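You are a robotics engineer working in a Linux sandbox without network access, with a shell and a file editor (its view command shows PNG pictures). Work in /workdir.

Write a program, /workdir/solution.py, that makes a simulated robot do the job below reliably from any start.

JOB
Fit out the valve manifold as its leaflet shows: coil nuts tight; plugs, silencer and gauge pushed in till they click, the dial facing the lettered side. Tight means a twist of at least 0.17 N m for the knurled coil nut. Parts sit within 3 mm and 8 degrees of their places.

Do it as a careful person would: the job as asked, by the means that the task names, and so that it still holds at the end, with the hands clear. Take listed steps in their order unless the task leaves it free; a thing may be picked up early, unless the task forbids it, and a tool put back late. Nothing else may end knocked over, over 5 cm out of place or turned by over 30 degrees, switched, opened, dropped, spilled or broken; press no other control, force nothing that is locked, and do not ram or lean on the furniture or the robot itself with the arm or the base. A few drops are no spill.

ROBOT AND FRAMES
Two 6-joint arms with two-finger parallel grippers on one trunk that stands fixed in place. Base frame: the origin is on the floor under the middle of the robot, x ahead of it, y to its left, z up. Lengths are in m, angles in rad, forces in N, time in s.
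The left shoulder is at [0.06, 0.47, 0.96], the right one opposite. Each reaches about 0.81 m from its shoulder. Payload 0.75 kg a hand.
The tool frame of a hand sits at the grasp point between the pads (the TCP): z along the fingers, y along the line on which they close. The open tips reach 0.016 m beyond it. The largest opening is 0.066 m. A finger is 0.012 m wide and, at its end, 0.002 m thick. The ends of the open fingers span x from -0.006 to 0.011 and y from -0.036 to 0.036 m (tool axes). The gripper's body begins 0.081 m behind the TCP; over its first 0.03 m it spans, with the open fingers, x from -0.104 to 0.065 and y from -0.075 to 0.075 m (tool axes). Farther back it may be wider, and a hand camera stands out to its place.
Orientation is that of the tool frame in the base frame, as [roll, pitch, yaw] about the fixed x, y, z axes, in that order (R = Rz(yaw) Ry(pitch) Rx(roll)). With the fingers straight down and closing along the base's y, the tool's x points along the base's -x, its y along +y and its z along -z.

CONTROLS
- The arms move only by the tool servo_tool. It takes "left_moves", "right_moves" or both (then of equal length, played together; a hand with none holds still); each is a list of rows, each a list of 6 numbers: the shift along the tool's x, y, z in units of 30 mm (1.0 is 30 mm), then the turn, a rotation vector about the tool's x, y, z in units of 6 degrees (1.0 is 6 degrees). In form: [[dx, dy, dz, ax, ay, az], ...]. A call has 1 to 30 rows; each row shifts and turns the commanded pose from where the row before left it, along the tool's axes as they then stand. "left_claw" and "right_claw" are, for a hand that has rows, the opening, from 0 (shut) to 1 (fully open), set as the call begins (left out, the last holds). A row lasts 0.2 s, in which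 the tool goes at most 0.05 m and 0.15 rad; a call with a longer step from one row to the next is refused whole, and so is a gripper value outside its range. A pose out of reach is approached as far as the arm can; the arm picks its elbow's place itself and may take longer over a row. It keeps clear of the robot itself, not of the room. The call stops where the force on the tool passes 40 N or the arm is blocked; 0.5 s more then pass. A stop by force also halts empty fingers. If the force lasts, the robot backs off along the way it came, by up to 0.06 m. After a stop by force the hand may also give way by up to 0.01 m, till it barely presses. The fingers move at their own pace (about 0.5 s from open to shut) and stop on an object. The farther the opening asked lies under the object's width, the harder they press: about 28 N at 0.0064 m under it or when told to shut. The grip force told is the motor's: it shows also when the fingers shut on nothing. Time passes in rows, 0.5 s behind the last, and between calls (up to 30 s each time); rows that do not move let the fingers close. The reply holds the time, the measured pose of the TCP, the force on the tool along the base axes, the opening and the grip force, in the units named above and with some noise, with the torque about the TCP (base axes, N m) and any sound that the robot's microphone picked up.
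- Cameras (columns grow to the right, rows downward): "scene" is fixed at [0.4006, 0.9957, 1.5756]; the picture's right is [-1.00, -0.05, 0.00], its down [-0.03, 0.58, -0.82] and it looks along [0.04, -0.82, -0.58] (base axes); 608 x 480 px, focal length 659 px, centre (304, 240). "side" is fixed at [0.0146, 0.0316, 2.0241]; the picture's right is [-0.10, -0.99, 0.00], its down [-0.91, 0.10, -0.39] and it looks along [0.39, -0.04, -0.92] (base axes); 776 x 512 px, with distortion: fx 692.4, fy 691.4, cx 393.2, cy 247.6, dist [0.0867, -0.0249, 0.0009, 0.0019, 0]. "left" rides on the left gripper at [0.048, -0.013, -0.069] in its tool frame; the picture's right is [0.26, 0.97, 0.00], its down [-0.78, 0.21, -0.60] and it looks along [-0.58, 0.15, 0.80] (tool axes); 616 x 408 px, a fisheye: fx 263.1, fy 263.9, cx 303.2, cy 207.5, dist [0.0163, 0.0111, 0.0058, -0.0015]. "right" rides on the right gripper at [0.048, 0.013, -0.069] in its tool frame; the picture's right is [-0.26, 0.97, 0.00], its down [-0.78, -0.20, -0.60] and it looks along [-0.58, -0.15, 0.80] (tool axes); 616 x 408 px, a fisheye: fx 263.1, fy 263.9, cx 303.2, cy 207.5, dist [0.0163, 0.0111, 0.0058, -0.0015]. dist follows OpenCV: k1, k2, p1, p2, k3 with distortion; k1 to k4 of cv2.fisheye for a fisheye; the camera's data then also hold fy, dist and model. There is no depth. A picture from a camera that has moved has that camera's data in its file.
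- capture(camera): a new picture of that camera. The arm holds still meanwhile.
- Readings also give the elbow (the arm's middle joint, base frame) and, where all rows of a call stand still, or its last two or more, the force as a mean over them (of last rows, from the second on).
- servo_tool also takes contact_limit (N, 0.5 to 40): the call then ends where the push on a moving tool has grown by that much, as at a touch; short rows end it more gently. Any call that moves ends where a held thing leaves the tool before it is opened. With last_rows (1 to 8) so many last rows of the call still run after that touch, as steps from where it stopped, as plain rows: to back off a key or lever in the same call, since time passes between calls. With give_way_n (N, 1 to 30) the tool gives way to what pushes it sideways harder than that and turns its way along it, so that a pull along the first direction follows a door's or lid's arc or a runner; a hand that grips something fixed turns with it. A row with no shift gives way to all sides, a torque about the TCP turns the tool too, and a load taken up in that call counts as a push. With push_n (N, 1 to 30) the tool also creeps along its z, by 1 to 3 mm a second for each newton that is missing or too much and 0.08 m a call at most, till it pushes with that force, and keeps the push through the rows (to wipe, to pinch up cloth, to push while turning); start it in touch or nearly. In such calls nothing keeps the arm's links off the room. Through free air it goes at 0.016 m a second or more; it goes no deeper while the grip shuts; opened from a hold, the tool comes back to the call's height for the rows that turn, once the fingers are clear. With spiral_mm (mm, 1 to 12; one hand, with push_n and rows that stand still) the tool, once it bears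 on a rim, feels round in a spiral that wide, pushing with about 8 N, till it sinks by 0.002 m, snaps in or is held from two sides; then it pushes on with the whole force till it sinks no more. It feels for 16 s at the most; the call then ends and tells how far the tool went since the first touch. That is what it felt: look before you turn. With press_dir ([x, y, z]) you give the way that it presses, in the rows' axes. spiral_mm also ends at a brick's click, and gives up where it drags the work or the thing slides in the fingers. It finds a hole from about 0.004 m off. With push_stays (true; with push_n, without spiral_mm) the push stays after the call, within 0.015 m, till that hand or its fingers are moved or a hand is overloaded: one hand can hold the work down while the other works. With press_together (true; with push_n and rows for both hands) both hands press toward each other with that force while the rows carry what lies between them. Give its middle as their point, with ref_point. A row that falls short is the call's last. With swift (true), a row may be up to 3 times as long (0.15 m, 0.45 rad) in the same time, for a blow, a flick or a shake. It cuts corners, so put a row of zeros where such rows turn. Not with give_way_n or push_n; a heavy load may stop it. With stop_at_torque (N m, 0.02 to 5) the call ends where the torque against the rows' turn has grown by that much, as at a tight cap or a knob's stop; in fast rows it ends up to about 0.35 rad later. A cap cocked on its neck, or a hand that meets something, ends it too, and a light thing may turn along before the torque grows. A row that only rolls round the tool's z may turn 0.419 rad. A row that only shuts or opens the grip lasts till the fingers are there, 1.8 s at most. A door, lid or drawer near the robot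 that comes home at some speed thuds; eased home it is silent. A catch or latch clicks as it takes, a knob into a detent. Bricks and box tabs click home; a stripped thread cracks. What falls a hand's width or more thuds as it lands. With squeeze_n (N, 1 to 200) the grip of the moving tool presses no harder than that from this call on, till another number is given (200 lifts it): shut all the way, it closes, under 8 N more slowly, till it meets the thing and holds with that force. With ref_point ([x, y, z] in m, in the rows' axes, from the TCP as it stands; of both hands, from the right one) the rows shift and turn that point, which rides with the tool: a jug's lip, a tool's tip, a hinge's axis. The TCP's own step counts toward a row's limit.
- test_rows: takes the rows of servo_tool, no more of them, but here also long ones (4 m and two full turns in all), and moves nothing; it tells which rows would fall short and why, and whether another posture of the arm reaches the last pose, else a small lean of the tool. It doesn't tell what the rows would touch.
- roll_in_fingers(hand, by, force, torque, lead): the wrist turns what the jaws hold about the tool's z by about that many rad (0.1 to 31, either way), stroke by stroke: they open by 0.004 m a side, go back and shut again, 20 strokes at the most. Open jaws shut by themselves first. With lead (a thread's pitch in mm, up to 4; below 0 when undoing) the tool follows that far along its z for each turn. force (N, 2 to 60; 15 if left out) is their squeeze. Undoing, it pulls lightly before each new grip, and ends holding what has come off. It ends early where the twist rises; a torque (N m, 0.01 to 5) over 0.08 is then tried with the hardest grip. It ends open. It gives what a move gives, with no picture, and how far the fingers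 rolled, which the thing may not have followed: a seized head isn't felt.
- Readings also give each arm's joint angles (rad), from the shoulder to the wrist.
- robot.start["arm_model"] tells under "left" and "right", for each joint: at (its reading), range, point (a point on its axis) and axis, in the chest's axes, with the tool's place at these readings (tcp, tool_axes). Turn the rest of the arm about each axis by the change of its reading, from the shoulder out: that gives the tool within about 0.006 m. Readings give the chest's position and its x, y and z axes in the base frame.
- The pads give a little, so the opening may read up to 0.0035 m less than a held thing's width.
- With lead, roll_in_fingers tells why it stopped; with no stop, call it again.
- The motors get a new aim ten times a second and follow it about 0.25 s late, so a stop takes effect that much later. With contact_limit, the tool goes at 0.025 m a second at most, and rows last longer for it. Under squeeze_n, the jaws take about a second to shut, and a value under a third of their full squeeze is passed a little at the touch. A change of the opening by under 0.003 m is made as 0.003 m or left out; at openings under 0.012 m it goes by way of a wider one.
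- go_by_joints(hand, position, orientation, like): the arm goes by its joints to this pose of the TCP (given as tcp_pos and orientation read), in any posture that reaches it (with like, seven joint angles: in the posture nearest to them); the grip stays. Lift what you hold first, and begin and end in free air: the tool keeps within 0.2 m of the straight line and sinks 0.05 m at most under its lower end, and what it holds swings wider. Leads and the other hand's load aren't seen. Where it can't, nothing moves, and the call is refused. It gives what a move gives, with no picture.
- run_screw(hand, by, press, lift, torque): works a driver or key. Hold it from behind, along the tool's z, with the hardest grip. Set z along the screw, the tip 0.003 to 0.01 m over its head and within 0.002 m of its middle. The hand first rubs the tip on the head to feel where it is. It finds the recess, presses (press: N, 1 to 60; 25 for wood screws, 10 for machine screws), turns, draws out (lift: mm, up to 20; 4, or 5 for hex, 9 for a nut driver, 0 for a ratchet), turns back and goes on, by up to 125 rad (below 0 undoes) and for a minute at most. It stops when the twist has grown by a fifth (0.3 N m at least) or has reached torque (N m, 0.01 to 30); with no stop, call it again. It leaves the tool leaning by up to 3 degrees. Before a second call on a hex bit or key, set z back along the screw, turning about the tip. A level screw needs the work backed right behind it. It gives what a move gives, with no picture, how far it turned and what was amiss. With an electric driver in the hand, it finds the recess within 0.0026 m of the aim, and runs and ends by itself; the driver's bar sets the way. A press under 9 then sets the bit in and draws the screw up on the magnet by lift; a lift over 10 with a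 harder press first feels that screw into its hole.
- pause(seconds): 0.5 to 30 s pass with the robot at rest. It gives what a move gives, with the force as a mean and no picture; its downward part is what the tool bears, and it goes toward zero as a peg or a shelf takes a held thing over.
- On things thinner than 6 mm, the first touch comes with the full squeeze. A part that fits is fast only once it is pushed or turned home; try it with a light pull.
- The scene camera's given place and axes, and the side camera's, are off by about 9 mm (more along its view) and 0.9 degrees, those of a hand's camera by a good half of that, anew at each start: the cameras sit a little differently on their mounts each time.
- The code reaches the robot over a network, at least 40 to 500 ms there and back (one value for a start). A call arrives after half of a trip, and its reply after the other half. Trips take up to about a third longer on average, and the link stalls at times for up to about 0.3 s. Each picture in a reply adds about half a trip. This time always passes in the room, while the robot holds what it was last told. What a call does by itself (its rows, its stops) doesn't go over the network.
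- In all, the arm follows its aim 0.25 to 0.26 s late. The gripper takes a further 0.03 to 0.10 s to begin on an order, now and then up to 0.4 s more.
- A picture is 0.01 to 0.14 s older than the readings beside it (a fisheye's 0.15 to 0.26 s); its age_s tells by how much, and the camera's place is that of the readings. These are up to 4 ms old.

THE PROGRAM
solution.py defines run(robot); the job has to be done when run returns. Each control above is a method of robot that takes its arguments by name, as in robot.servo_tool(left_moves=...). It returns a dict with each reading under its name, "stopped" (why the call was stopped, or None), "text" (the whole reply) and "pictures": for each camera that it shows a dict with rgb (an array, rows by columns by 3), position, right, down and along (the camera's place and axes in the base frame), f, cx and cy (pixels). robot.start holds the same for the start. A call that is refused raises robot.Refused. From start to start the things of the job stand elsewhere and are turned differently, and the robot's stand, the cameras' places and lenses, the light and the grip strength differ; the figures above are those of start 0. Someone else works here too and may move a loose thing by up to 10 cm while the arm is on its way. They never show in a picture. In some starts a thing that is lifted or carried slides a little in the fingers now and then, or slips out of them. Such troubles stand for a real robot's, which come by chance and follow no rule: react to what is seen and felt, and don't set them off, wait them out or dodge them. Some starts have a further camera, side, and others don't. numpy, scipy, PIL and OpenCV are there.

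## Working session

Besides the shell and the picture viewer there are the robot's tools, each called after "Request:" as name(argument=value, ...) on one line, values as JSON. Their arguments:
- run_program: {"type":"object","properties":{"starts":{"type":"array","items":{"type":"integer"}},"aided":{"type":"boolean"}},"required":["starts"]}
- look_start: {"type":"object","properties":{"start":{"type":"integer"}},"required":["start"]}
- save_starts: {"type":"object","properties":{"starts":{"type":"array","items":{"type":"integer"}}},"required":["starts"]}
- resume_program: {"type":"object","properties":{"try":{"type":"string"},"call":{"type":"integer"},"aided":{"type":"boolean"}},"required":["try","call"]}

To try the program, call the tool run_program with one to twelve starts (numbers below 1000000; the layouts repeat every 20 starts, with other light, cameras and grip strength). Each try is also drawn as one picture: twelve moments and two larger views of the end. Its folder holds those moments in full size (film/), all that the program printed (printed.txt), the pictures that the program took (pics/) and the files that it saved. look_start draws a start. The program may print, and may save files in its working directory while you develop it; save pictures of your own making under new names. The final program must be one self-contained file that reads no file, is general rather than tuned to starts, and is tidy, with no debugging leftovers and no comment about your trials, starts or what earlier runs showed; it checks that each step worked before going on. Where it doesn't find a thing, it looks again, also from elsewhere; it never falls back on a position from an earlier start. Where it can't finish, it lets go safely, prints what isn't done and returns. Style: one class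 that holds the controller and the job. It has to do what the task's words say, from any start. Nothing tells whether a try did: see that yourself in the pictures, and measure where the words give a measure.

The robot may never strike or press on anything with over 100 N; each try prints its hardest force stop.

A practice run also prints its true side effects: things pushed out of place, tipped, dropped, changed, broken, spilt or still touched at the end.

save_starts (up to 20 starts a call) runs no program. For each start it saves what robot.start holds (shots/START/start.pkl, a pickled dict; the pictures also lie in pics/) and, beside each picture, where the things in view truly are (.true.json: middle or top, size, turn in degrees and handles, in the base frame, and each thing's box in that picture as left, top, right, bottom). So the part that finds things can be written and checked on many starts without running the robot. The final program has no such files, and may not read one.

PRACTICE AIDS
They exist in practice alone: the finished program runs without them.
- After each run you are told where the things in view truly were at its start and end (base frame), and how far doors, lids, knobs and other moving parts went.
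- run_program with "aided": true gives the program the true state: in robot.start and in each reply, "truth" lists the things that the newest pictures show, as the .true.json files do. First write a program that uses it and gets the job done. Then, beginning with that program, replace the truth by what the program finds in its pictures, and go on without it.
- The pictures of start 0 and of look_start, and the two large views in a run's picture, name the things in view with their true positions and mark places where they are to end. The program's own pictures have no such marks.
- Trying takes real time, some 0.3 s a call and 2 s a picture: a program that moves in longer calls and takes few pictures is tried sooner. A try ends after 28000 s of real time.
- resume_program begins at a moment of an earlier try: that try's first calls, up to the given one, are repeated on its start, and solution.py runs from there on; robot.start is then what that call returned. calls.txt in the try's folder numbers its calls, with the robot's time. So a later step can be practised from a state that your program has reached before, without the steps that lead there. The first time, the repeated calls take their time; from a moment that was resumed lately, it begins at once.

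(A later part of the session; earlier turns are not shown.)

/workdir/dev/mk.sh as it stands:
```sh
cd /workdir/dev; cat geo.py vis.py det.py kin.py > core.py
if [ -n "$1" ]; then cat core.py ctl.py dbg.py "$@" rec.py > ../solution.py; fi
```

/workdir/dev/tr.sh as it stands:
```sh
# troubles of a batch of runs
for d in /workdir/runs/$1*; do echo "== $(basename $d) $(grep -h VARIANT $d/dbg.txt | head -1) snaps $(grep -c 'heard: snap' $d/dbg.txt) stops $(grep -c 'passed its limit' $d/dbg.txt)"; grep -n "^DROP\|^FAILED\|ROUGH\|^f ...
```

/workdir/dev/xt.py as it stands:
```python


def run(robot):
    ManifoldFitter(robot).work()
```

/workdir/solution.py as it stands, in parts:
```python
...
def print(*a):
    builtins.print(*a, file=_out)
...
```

```bash
cd /workdir/dev; sh tr.sh 046; for d in ../runs/046*; do echo $(basename $d) $(grep "stop_at_torque=0.21" $d/dbg.txt | sed 's/.*servo \([0-9]*\).* p \[\([^]]*\)\].*Tz \([-0-9.]*\) *\(stopped in row [0-9]*\)\?.*/[\3 \4]/' | tr '\n' ' '); done; grep -h "passed its limit" ../runs/046*/dbg.txt | cut -c1-190
```

```text
== 046_start100  snaps 4 stops 0
252:fitting the coil 3: the coil slipped out of the fingers
== 046_start101  snaps 4 stops 2
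== 046_start102  snaps 4 stops 0
== 046_start91  snaps 4 stops 0
304:fitting the coil nut 1: the coil nut isn't on its thread
380:fitting the coil nut 1: something is in the coil nut's way
429:fitting the coil nut 1: the coil nut isn't where it was
657:fitting the coil nut 3: the coil nut lies the other way round
== 046_start92  snaps 4 stops 1
200:fitting the coil 2: the coil isn't where it was
== 046_start93  snaps 4 stops 0
== 046_start94  snaps 4 stops 0
== 046_start95  snaps 4 stops 0
192:fitting the coil 2: the coil isn't where it was
473:fitting the coil nut 3: the coil nut slipped out of the fingers
== 046_start96  snaps 4 stops 4
456:fitting the coil nut 3: the coil nut slipped out of the fingers
== 046_start97  snaps 4 stops 1
== 046_start98  snaps 4 stops 2
== 046_start99  snaps 4 stops 0
046_start100 [-0.12 stopped in row 4] [-0.11 stopped in row 3] [-0.12 stopped in row 5]
046_start101 [-0.15 stopped in row 7] [-0.03 stopped in row 3] [0.06 stopped in row 3]
046_start102 [0.09 ] [0.06 stopped in row 6] [-0.11 stopped in row 10] [-0.08 stopped in row 4]
046_start91 [-0.16 stopped in row 4] [-0.20 stopped in row 5] [-0.05 stopped in row 6]
046_start92 [-0.05 stopped in row 9] [-0.18 stopped in row 11] [-0.05 stopped in row 15]
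046_start93 [-0.09 stopped in row 6] [-0.12 stopped in row 7] [-0.13 stopped in row 7]
046_start94 [-0.18 stopped in row 4] [-0.14 stopped in row 3] [-0.13 stopped in row 5]
046_start95 [-0.13 stopped in row 6] [0.03 stopped in row 3] [-0.18 stopped in row 7]
046_start96 [-0.02 ] [-0.10 stopped in row 5] [-0.10 stopped in row 6] [0.04 stopped in row 3]
046_start97 [-0.09 stopped in row 3] [0.01 stopped in row 3] [-0.14 stopped in row 11]
046_start98 [-0.15 stopped in row 3] [-0.09 stopped in row 4] [-0.10 stopped in row 11]
046_start99 [-0.11 stopped in row 3] [-0.12 stopped in row 3] [-0.15 stopped in row 11]
 #414[913] l servo 7  p [459.2  -2.1 775.5] F [ 5 -8 -1] w 23.5 g 0 Tz 0.11 stopped in row 4 (right hand): the force on the tool passed its limit at 40 N (the reading
 #414[913] r servo 7  p [ 478.9 -124.4  783.3] F [ 9  6 -2] w 21.1 g 0 Tz 0.01 stopped in row 4 (right hand): the force on the tool passed its limit at 40 N (the reading
 #371[786] r servo 10 push_n=30.00 p [399.1 -80.5 817.5] F [-6 -5 -3] w 12.3 g 27 Tz -0.05 stopped in row 9 (right hand): the force on the tool passed its limit at 44 N (the reading heard: s
 #329[730] l servo 7  p [387.4  54.2 805.5] F [1 0 1] w 13.7 g 33 Tz 0.15 stopped in row 4 (left hand): the force on the tool passed its limit at 40 N (the readings
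 #329[730] r servo 7  p [388.4 -83.3 810.4] F [-1 -2  3] w 18.5 g 33 Tz 0.19 stopped in row 4 (left hand): the force on the tool passed its limit at 40 N (the readings
 #373[811] r servo 10 push_n=30.00 p [399.  -42.9 819.1] F [-3 -4  2] w 12.3 g 33 Tz -0.02 stopped in row 9 (right hand): the force on the tool passed its limit at 47 N (the reading
 #383[828] r servo 10 push_n=28.00 p [397.9 -43.9 818.6] F [-4 -6  1] w 12.3 g 33 Tz -0.04 stopped in row 8 (right hand): the force on the tool passed its limit at 47 N (the reading heard: s
 #340[713] r servo 10 push_n=30.00 p [398.2 -40.1 818.6] F [-3 -4  1] w 12.5 g 30 Tz -0.01 stopped in row 9 (right hand): the force on the tool passed its limit at 47 N (the reading heard: s
 #396[805] l servo 7  p [480.4  -0.1 780.8] F [ 1 -2  0] w 23.8 g 0 Tz -0.12 stopped in row 5 (right hand): the force on the tool passed its limit at 40 N (the reading
 #396[805] r servo 7  p [ 496.4 -119.   781. ] F [ 8  5 -2] w 23.8 g 0 Tz 0.02 stopped in row 5 (right hand): the force on the tool passed its limit at 40 N (the reading
```

View /workdir/runs/046_start91/film.png

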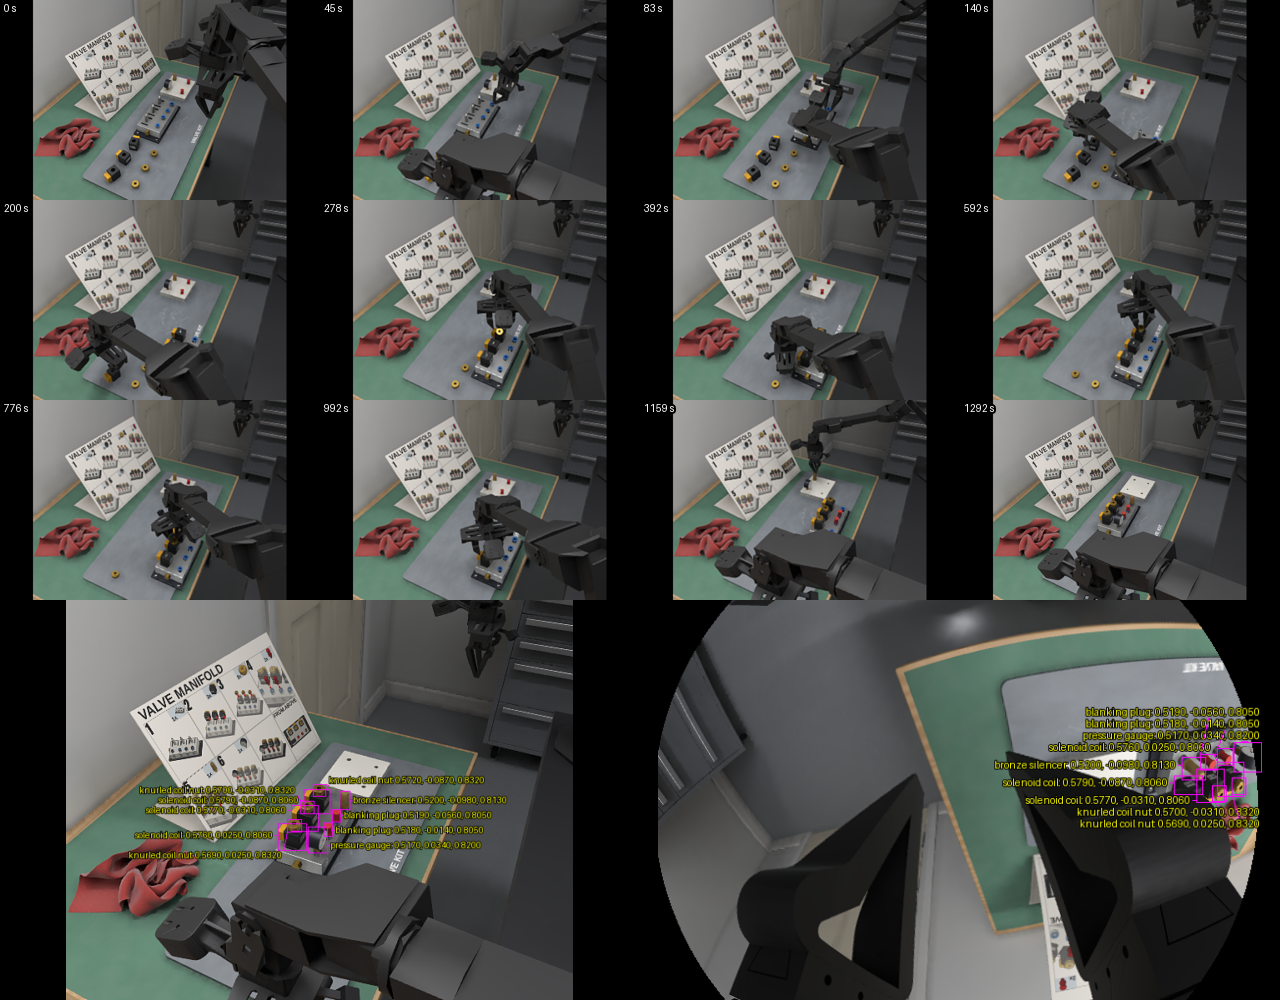

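```bash
cd /workdir/dev; grep -n "stop_at_torque=0.21" -B5 -A2 ../runs/046_start101/dbg.txt | cut -c1-150; cat res.sh; cat rec.py; grep -n "^TIGHT\|^STROKE" kin.py det.py vis.py geo.py
```

```text
346- #163[374] l servo 2 claw=0.00 p [425.1  45.6 843.6] F [ 5 -6  0] w 23.8 g 33 Tz -0.03 
347- #164[376] l servo 15 stop_at_torque=0.15 p [424.   44.7 844.3] F [-2  3  2] w 22.1 g 33 Tz -0.28 stopped in row 4 (left hand): the torque grew by
348- #165[377] l servo 2 claw=0.58 p [424.4  45.1 844.3] F [-2  2 -1] w 38.2 g 0 Tz 0.00 
349- #166[379] l servo 3  p [424.4  45.6 843.9] F [0 0 0] w 38.2 g 0 Tz 0.02 
350- #167[380] l servo 2 claw=0.00 p [424.9  45.9 844. ] F [ 6 -7  0] w 23.3 g 33 Tz -0.10 
351: #168[382] l servo 15 stop_at_torque=0.21 p [424.9  45.9 844.2] F [-4  6  0] w 22.1 g 34 Tz -0.15 stopped in row 7 (left hand): the torque grew by
352- #169[384] l servo 2 claw=0.58 p [424.7  45.4 844.1] F [ 4 -5  2] w 38.2 g 0 Tz -0.03 
353- #170[386] l servo 5  p [425.5  45.7 894.6] F [-1  2 -6] w 38.2 g 0 Tz 0.00 
--
423- #220[501] l servo 2 claw=0.58 p [430.6 106.3 846.5] F [-3  3 -1] w 38.4 g 0 Tz -0.04 
424- #221[502] l servo 3  p [425.7 101.3 846.6] F [-8 10  1] w 38.4 g 0 Tz -0.06 
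425- #222[504] l servo 4  p [426.5  99.6 847.5] F [-6  7  1] w 38.4 g 0 Tz 0.05 
426- #223[505] l servo 2  p [426.8 101.6 845.1] F [0 1 3] w 38.4 g 0 Tz 0.03 
427- #224[506] l servo 2 claw=0.00 p [426.7 102.1 844.3] F [-2  2  0] w 22.1 g 33 Tz -0.02 
428: #225[508] l servo 14 stop_at_torque=0.21 p [427.  102.  844.3] F [ 1 -1  1] w 22.1 g 33 Tz -0.03 stopped in row 3 (left hand): the torque grew by
429- #226[509] l servo 2 claw=0.58 p [427.  101.9 844.3] F [-2  2 -1] w 38.2 g 0 Tz 0.02 
430- #227[511] l servo 5  p [426.2 102.6 891.6] F [ 0  1 -6] w 38.2 g 0 Tz -0.03 
--
498- #274[619] l servo 2 claw=0.00 p [427.2 160.  843.2] F [0 0 0] w 23.5 g 33 Tz 0.04 
499- #275[621] l servo 15 stop_at_torque=0.15 p [428.2 161.  843.2] F [ 2 -2  1] w 23.8 g 33 Tz -0.13 stopped in row 3 (left hand): the torque grew by
500- #276[622] l servo 2 claw=0.58 p [428.1 160.8 843.2] F [ 1 -1  0] w 37.7 g 0 Tz -0.05 
501- #277[624] l servo 3  p [428.  160.9 843.2] F [-2  2  0] w 37.7 g 0 Tz -0.01 
502- #278[625] l servo 2 claw=0.00 p [427.3 160.1 843.4] F [ 5 -5  0] w 22.8 g 33 Tz 0.04 
503: #279[626] l servo 15 stop_at_torque=0.21 p [427.4 159.9 843.3] F [ 2 -4  0] w 22.6 g 33 Tz 0.06 stopped in row 3 (left hand): the torque grew by 
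504- #280[628] l servo 2 claw=0.58 p [427.  160.2 843.4] F [-4  4 -1] w 38.4 g 0 Tz -0.04 
505- #281[629] l servo 5  p [427.2 160.2 889.9] F [-1  0 -6] w 38.4 g 0 Tz -0.02 
# usage: res.sh RUN CHECKPOINT BODYFILE files...   (BODYFILE: body of run(), with `self`)
cd /workdir/dev
run=$1; ck=$2; body=$3; shift 3
{ echo; echo; echo "def run(robot):"; echo "    self = ManifoldFitter.restore(robot, '$(base64 -w0 ../runs/$run/ck_$ck.pkl)')"; echo "    left, right = self.arms"; sed 's/^/    /' $body; } > /tmp/tail.py
sh mk.sh "$@" /tmp/tail.py
python3 -c "import ast;ast.parse(open('/workdir/solution.py').read())"
grep "CHECKPOINT $ck " ../runs/$run/dbg.txt


import pickle, traceback, time, builtins
np.set_printoptions(suppress=True, linewidth=200)
_out = open('dbg.txt', 'w', buffering=1)
def print(*a):
    builtins.print(*a, file=_out)
class Rec:
    def __init__(s, r):
        s.r = r; s.start = r.start; s.Refused = r.Refused; s.log = [('start', {}, r.start)]
    def __getattr__(s, n):
        def f(**kw):
            o = getattr(s.r, n)(**kw); s.log.append((n, kw, o)); return o
        return f
_run = run
def run(robot):
    r = Rec(robot)
    try: _run(r)
    except Exception: print(traceback.format_exc()[-600:]); builtins.print('CRASH')
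    pickle.dump(r.log, open('log.pkl', 'wb'))
kin.py:16:STROKE = 2.9  # how far the last joint turns to either side
kin.py:17:TIGHT = 0.21  # N m: the twist asked for, and what the joint's friction may add to its reading
```

```bash
cd /workdir/dev; cat > tq.py <<'E'
T = 0.0
def run(robot):
    def show(r): print('%.3f' % r['left_joint angles'][6], r['left_wrist_torque'], r['left_gripper_width'], r['stopped'])
    show(robot.pause(seconds=0.5))
    if T:
        show(robot.servo_tool(left_moves=[[0, 0, 0, 0, 0, 0.15]] * 30, stop_at_torque=T))
    show(robot.servo_tool(left_moves=[[0.0] * 6] * 3, left_claw=0.6))
    show(robot.servo_tool(left_moves=[[0, 0, -0.5, 0, 0, 0]] * 4))
E
cp tq.py ../solution.py; sed -n 224,228p ../runs/046_start101/calls.txt | cut -c1-160
```

```text
224 506.2 s servo_tool
225 507.9 s servo_tool
226 509.3 s servo_tool
227 511.2 s servo_tool
228 511.5 s capture
```

Request:
resume_program(try="046_start101", call=225)

```text
start 101: the program ran to its end; ended at 513 s after 3 calls; force stops 0; side effects: none; picture: runs/047_start101/film.png
truly, at the start (base frame, m): solenoid coil middle [0.572, 0.267, 0.766], turned -20.0 degrees; solenoid coil middle [0.577, 0.193, 0.766], turned -98.0 degrees; solenoid coil middle [0.571, 0.121, 0.766], turned -170.0 degrees; knurled coil nut middle [0.49, 0.26, 0.755], turned -90.0 degrees; knurled coil nut middle [0.49, 0.194, 0.755], turned -90.0 degrees; knurled coil nut middle [0.49, 0.128, 0.755], turned -90.0 degrees; pressure gauge middle [0.59, -0.21, 0.787], turned -90.0 degrees; blanking plug middle [0.52, -0.21, 0.772], turned -90.0 degrees; blanking plug middle [0.52, -0.29, 0.772], turned -90.0 degrees; bronze silencer middle [0.59, -0.29, 0.78], turned -90.0 degrees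; valve kit board middle [0.52, -0.03, 0.754], turned -90.0 degrees; valve manifold middle [0.55, -0.03, 0.79], turned -90.0 degrees
truly, at the end (base frame, m): solenoid coil middle [0.437, 0.153, 0.806], turned -93.0 degrees; solenoid coil middle [0.434, 0.098, 0.806], turned -93.0 degrees; solenoid coil middle [0.431, 0.042, 0.806], turned -93.0 degrees; knurled coil nut middle [0.49, 0.261, 0.755], turned -90.0 degrees; knurled coil nut middle [0.427, 0.098, 0.832], turned -15.0 degrees; knurled coil nut middle [0.424, 0.042, 0.832], turned 18.0 degrees; pressure gauge middle [0.589, -0.209, 0.787], turned -90.0 degrees; blanking plug middle [0.519, -0.209, 0.772], turned -90.0 degrees; blanking plug middle [0.519, -0.289, 0.772], turned -90.0 degrees; bronze silencer middle [0.589, -0.289, 0.78], turned -90.0 degrees; valve manifold middle [0.405, 0.099, 0.79], turned -93.0 degrees; valve kit board middle [0.519, -0.029, 0.754], turned -90.0 degrees; towel middle [0.796, 0.195, 0.759], its own corners [[0.779, 0.186, 0.741], [0.737, 0.111, 0.752], [0.846, 0.11, 0.741], [0.881, 0.313, 0.741]], 25% lying open; sliding jaw middle [0.61, 0.478, 0.751], turned 92.0 degrees
2.794 [0.12, 0.25, -0.06] 0.0221 None
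2.803 [-0.04, 0.07, -0.02] 0.0391 None
2.803 [-0.22, -0.21, 0.01] 0.0391 None
```

```bash
cd /workdir/dev; sed 's/^T = 0.0/T = 0.17/' tq.py > ../solution.py
```

```text
(no output)
```

Request:
resume_program(try="046_start101", call=225)

```text
start 101: the program ran to its end; ended at 514 s after 4 calls; force stops 0; side effects: none; picture: runs/048_start101/film.png
truly, at the start (base frame, m): solenoid coil middle [0.572, 0.267, 0.766], turned -20.0 degrees; solenoid coil middle [0.577, 0.193, 0.766], turned -98.0 degrees; solenoid coil middle [0.571, 0.121, 0.766], turned -170.0 degrees; knurled coil nut middle [0.49, 0.26, 0.755], turned -90.0 degrees; knurled coil nut middle [0.49, 0.194, 0.755], turned -90.0 degrees; knurled coil nut middle [0.49, 0.128, 0.755], turned -90.0 degrees; pressure gauge middle [0.59, -0.21, 0.787], turned -90.0 degrees; blanking plug middle [0.52, -0.21, 0.772], turned -90.0 degrees; blanking plug middle [0.52, -0.29, 0.772], turned -90.0 degrees; bronze silencer middle [0.59, -0.29, 0.78], turned -90.0 degrees; valve kit board middle [0.52, -0.03, 0.754], turned -90.0 degrees; valve manifold middle [0.55, -0.03, 0.79], turned -90.0 degrees
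truly, at the end (base frame, m): solenoid coil middle [0.437, 0.153, 0.806], turned -93.0 degrees; solenoid coil middle [0.434, 0.098, 0.806], turned -93.0 degrees; solenoid coil middle [0.431, 0.042, 0.806], turned -93.0 degrees; knurled coil nut middle [0.49, 0.261, 0.755], turned -90.0 degrees; knurled coil nut middle [0.427, 0.098, 0.832], turned -15.0 degrees; knurled coil nut middle [0.424, 0.042, 0.832], turned 18.0 degrees; pressure gauge middle [0.589, -0.209, 0.787], turned -90.0 degrees; blanking plug middle [0.519, -0.209, 0.772], turned -90.0 degrees; blanking plug middle [0.519, -0.289, 0.772], turned -90.0 degrees; bronze silencer middle [0.589, -0.289, 0.78], turned -90.0 degrees; valve manifold middle [0.405, 0.099, 0.79], turned -93.0 degrees; valve kit board middle [0.519, -0.029, 0.754], turned -90.0 degrees; towel middle [0.796, 0.195, 0.759], its own corners [[0.779, 0.186, 0.741], [0.737, 0.111, 0.752], [0.846, 0.11, 0.741], [0.881, 0.313, 0.741]], 25% lying open; sliding jaw middle [0.61, 0.478, 0.751], turned 92.0 degrees
2.794 [0.12, 0.25, -0.06] 0.0221 None
2.791 [0.08, 0.21, -0.02] 0.0221 stopped in row 4 (left hand): the torque grew by the amount asked; the commanded pose is now the measured one
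2.791 [0.14, 0.23, 0.01] 0.0391 None
2.791 [-0.23, -0.22, 0.01] 0.0391 None
```

```bash
cd /workdir/dev; sed 's/^T = 0.0/T = 0.26/' tq.py > ../solution.py
```

```text
(no output)
```

Request:
resume_program(try="046_start101", call=225)

```text
start 101: the program ran to its end; ended at 514 s after 4 calls; force stops 0; side effects: none; picture: runs/049_start101/film.png
truly, at the start (base frame, m): solenoid coil middle [0.572, 0.267, 0.766], turned -20.0 degrees; solenoid coil middle [0.577, 0.193, 0.766], turned -98.0 degrees; solenoid coil middle [0.571, 0.121, 0.766], turned -170.0 degrees; knurled coil nut middle [0.49, 0.26, 0.755], turned -90.0 degrees; knurled coil nut middle [0.49, 0.194, 0.755], turned -90.0 degrees; knurled coil nut middle [0.49, 0.128, 0.755], turned -90.0 degrees; pressure gauge middle [0.59, -0.21, 0.787], turned -90.0 degrees; blanking plug middle [0.52, -0.21, 0.772], turned -90.0 degrees; blanking plug middle [0.52, -0.29, 0.772], turned -90.0 degrees; bronze silencer middle [0.59, -0.29, 0.78], turned -90.0 degrees; valve kit board middle [0.52, -0.03, 0.754], turned -90.0 degrees; valve manifold middle [0.55, -0.03, 0.79], turned -90.0 degrees
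truly, at the end (base frame, m): solenoid coil middle [0.437, 0.153, 0.806], turned -93.0 degrees; solenoid coil middle [0.434, 0.098, 0.806], turned -93.0 degrees; solenoid coil middle [0.431, 0.042, 0.806], turned -93.0 degrees; knurled coil nut middle [0.49, 0.261, 0.755], turned -90.0 degrees; knurled coil nut middle [0.427, 0.098, 0.832], turned -15.0 degrees; knurled coil nut middle [0.424, 0.042, 0.832], turned 18.0 degrees; pressure gauge middle [0.589, -0.209, 0.787], turned -90.0 degrees; blanking plug middle [0.519, -0.209, 0.772], turned -90.0 degrees; blanking plug middle [0.519, -0.289, 0.772], turned -90.0 degrees; bronze silencer middle [0.589, -0.289, 0.78], turned -90.0 degrees; valve manifold middle [0.405, 0.099, 0.79], turned -93.0 degrees; valve kit board middle [0.519, -0.029, 0.754], turned -90.0 degrees; towel middle [0.796, 0.195, 0.759], its own corners [[0.779, 0.186, 0.741], [0.737, 0.111, 0.752], [0.846, 0.11, 0.741], [0.881, 0.313, 0.741]], 25% lying open; sliding jaw middle [0.61, 0.478, 0.751], turned 92.0 degrees
2.794 [0.12, 0.25, -0.06] 0.0221 None
2.780 [0.08, 0.23, -0.07] 0.0221 stopped in row 4 (left hand): the torque grew by the amount asked; the commanded pose is now the measured one
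2.784 [0.19, 0.27, 0.03] 0.0391 None
2.784 [-0.23, -0.22, 0.01] 0.0391 None
```

```bash
cd /workdir/dev; cat > tq2.py <<'E'
def run(robot):
    def show(r): print('%.3f %.2f' % (r['left_joint angles'][6], r['left_wrist_torque'][2]), r['left_gripper_width'], r['stopped'])
    show(robot.pause(seconds=0.5))
    for _ in range(14):
        show(robot.servo_tool(left_moves=[[0, 0, 0, 0, 0, 0.15]] + [[0.0] * 6] * 3))
    show(robot.servo_tool(left_moves=[[0.0] * 6] * 3, left_claw=0.6))
    show(robot.servo_tool(left_moves=[[0, 0, -0.5, 0, 0, 0]] * 4))
E
cp tq2.py ../solution.py
```

```text
(no output)
```

Request:
resume_program(try="046_start101", call=225)

```text
start 101: the program ran to its end; ended at 535 s after 17 calls; force stops 0; side effects: none; picture: runs/050_start101/film.png
truly, at the start (base frame, m): solenoid coil middle [0.572, 0.267, 0.766], turned -20.0 degrees; solenoid coil middle [0.577, 0.193, 0.766], turned -98.0 degrees; solenoid coil middle [0.571, 0.121, 0.766], turned -170.0 degrees; knurled coil nut middle [0.49, 0.26, 0.755], turned -90.0 degrees; knurled coil nut middle [0.49, 0.194, 0.755], turned -90.0 degrees; knurled coil nut middle [0.49, 0.128, 0.755], turned -90.0 degrees; pressure gauge middle [0.59, -0.21, 0.787], turned -90.0 degrees; blanking plug middle [0.52, -0.21, 0.772], turned -90.0 degrees; blanking plug middle [0.52, -0.29, 0.772], turned -90.0 degrees; bronze silencer middle [0.59, -0.29, 0.78], turned -90.0 degrees; valve kit board middle [0.52, -0.03, 0.754], turned -90.0 degrees; valve manifold middle [0.55, -0.03, 0.79], turned -90.0 degrees
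truly, at the end (base frame, m): solenoid coil middle [0.437, 0.153, 0.806], turned -93.0 degrees; solenoid coil middle [0.434, 0.098, 0.806], turned -94.0 degrees; solenoid coil middle [0.431, 0.042, 0.806], turned -93.0 degrees; knurled coil nut middle [0.49, 0.261, 0.755], turned -90.0 degrees; knurled coil nut middle [0.427, 0.098, 0.832], turned -19.0 degrees; knurled coil nut middle [0.424, 0.042, 0.832], turned 18.0 degrees; pressure gauge middle [0.589, -0.209, 0.787], turned -90.0 degrees; blanking plug middle [0.519, -0.209, 0.772], turned -90.0 degrees; blanking plug middle [0.519, -0.289, 0.772], turned -90.0 degrees; bronze silencer middle [0.589, -0.289, 0.78], turned -90.0 degrees; valve manifold middle [0.405, 0.099, 0.79], turned -93.0 degrees; valve kit board middle [0.519, -0.029, 0.754], turned -90.0 degrees; towel middle [0.796, 0.195, 0.759], its own corners [[0.779, 0.186, 0.741], [0.737, 0.111, 0.752], [0.846, 0.11, 0.741], [0.881, 0.313, 0.741]], 25% lying open; sliding jaw middle [0.61, 0.478, 0.751], turned 92.0 degrees
2.794 -0.06 0.0221 None
2.794 0.13 0.0221 None
2.789 0.30 0.0221 None
2.770 0.27 0.0221 None
2.763 0.37 0.0221 None
2.754 0.38 0.0221 None
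2.733 0.36 0.0223 None
2.716 0.37 0.0223 None
2.704 0.45 0.0223 None
2.690 0.43 0.0223 None
2.674 0.43 0.0223 None
2.653 0.37 0.0226 None
2.642 0.40 0.0226 None
2.621 0.35 0.0226 None
2.615 0.40 0.0226 None
2.578 0.00 0.0396 None
2.578 0.01 0.0396 None
```

```bash
cd /workdir/dev; sh mk.sh job1.py job2.py xt.py; python3 final.py; cp final_solution.py ../solution.py; cat final.py; sed -n 1,110p ../solution.py
```

```text
1826 [] []
import re
src=''.join(open(f).read() for f in 'geo.py vis.py det.py kin.py ctl.py job1.py job2.py xt.py'.split())
lines=[l for l in src.split('\n') if not re.match(r'\s*self\.(note|note_call|note_fit|note_view|checkpoint)\(',l) and '# DEBUG' not in l]
src=re.sub(r'\n{4,}','\n\n\n','\n'.join(lines))
open('/workdir/dev/final_solution.py','w').write(src)
compile(src,'s','exec')
print(len(lines),[ (i+1,len(l)) for i,l in enumerate(src.split('\n')) if len(l)>120], re.findall(r'.*(?:note|DEBUG|checkpoint).*',src))
"""Fit out a valve manifold: coils, coil nuts, blanking plugs, silencer and gauge."""
from collections import Counter
from functools import lru_cache
from itertools import permutations, product
from types import SimpleNamespace as Record

import cv2
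import numpy as np
from scipy.ndimage import map_coordinates
from scipy.spatial.transform import Rotation

MM = 0.001
DEG = np.pi / 180
UP = np.array([0.0, 0.0, 1.0])
YAWS = np.arange(24) * 15 * DEG


# ---------------------------------------------------------------- rigid motions

def turn(vector):
    return cv2.Rodrigues(np.asarray(vector, float))[0]


def turn_of(matrix):
    return Rotation.from_matrix(matrix).as_rotvec()


def frame(position=(0, 0, 0), axes=None):
    pose = np.eye(4)
    pose[:3, 3] = position
    if axes is not None:
        pose[:3, :3] = axes
    return pose


def inverse(pose):
    return frame(-pose[:3, :3].T @ pose[:3, 3], pose[:3, :3].T)


def apply(pose, points):
    return np.asarray(points, float) @ pose[:3, :3].T + pose[:3, 3]


def nudge(step):
    """The pose that a small shift and turn (six numbers) stand for."""
    return frame(step[:3], turn(step[3:]))


def step_of(pose):
    return np.r_[pose[:3, 3], turn_of(pose[:3, :3])]


def unit(vectors):
    return vectors / np.maximum(np.linalg.norm(vectors, axis=-1, keepdims=True), 1e-12)


def wrap(angle, period=2 * np.pi):
    return (angle + period / 2) % period - period / 2


def heading(pose):
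    return np.arctan2(pose[1, 0], pose[0, 0])


def raised(pose, height):
    return frame(height * UP) @ pose


def upright(position, yaw):
    return frame(position, turn([0, 0, yaw]))


def untwisted(pose, like):
    """The pose, turned about its own z axis so as to come nearest to another."""
    return pose @ upright((0, 0, 0), heading(inverse(pose) @ like))


# ---------------------------------------------------------------- pictures

def make_view(picture):
    """A picture with its lens, its reported place and its colour channels."""
    rgb = np.asarray(picture["rgb"], np.float32)
    red, green, blue = cv2.split(cv2.GaussianBlur(rgb, (0, 0), 0.7))
    grey = (red + green + blue) / 3
    channels = np.stack([grey, -grey, blue - red, red - green, (red + green) / 2 - blue, grey])
    axes = np.array([picture["right"], picture["down"], picture["along"]], float).T
    view = Record(
        rgb=rgb, grey=grey, channels=channels, size=np.array(grey.shape[::-1]),
        focal=np.array([picture["f"], picture.get("fy", picture["f"])]),
        centre=np.array([picture["cx"], picture["cy"]]), model=picture.get("model"),
        dist=np.asarray(picture.get("dist", np.zeros(5)), float),
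        pose=frame(picture["position"], Rotation.from_matrix(axes).as_matrix()))
    view.masks = {}
    view.contrast = 0.05 * cv2.GaussianBlur(grey, (0, 0), 2.5) + 2.0
    return view


def project(view, points):
    """Pixels of points that are given in the camera's frame."""
    x, y, z = np.moveaxis(np.asarray(points, float), -1, 0)
    k = view.dist
    if view.model == "fisheye":
        radius = np.maximum(np.hypot(x, y), 1e-12)
        angle = np.arctan2(radius, z)
        a2 = angle ** 2
        scale = angle * (1 + a2 * (k[0] + a2 * (k[1] + a2 * (k[2] + a2 * k[3])))) / radius
        u, v = x * scale, y * scale
    else:
        x, y = x / np.maximum(z, 1e-3), y / np.maximum(z, 1e-3)
        r2 = np.minimum(x * x + y * y, 1.5)
```

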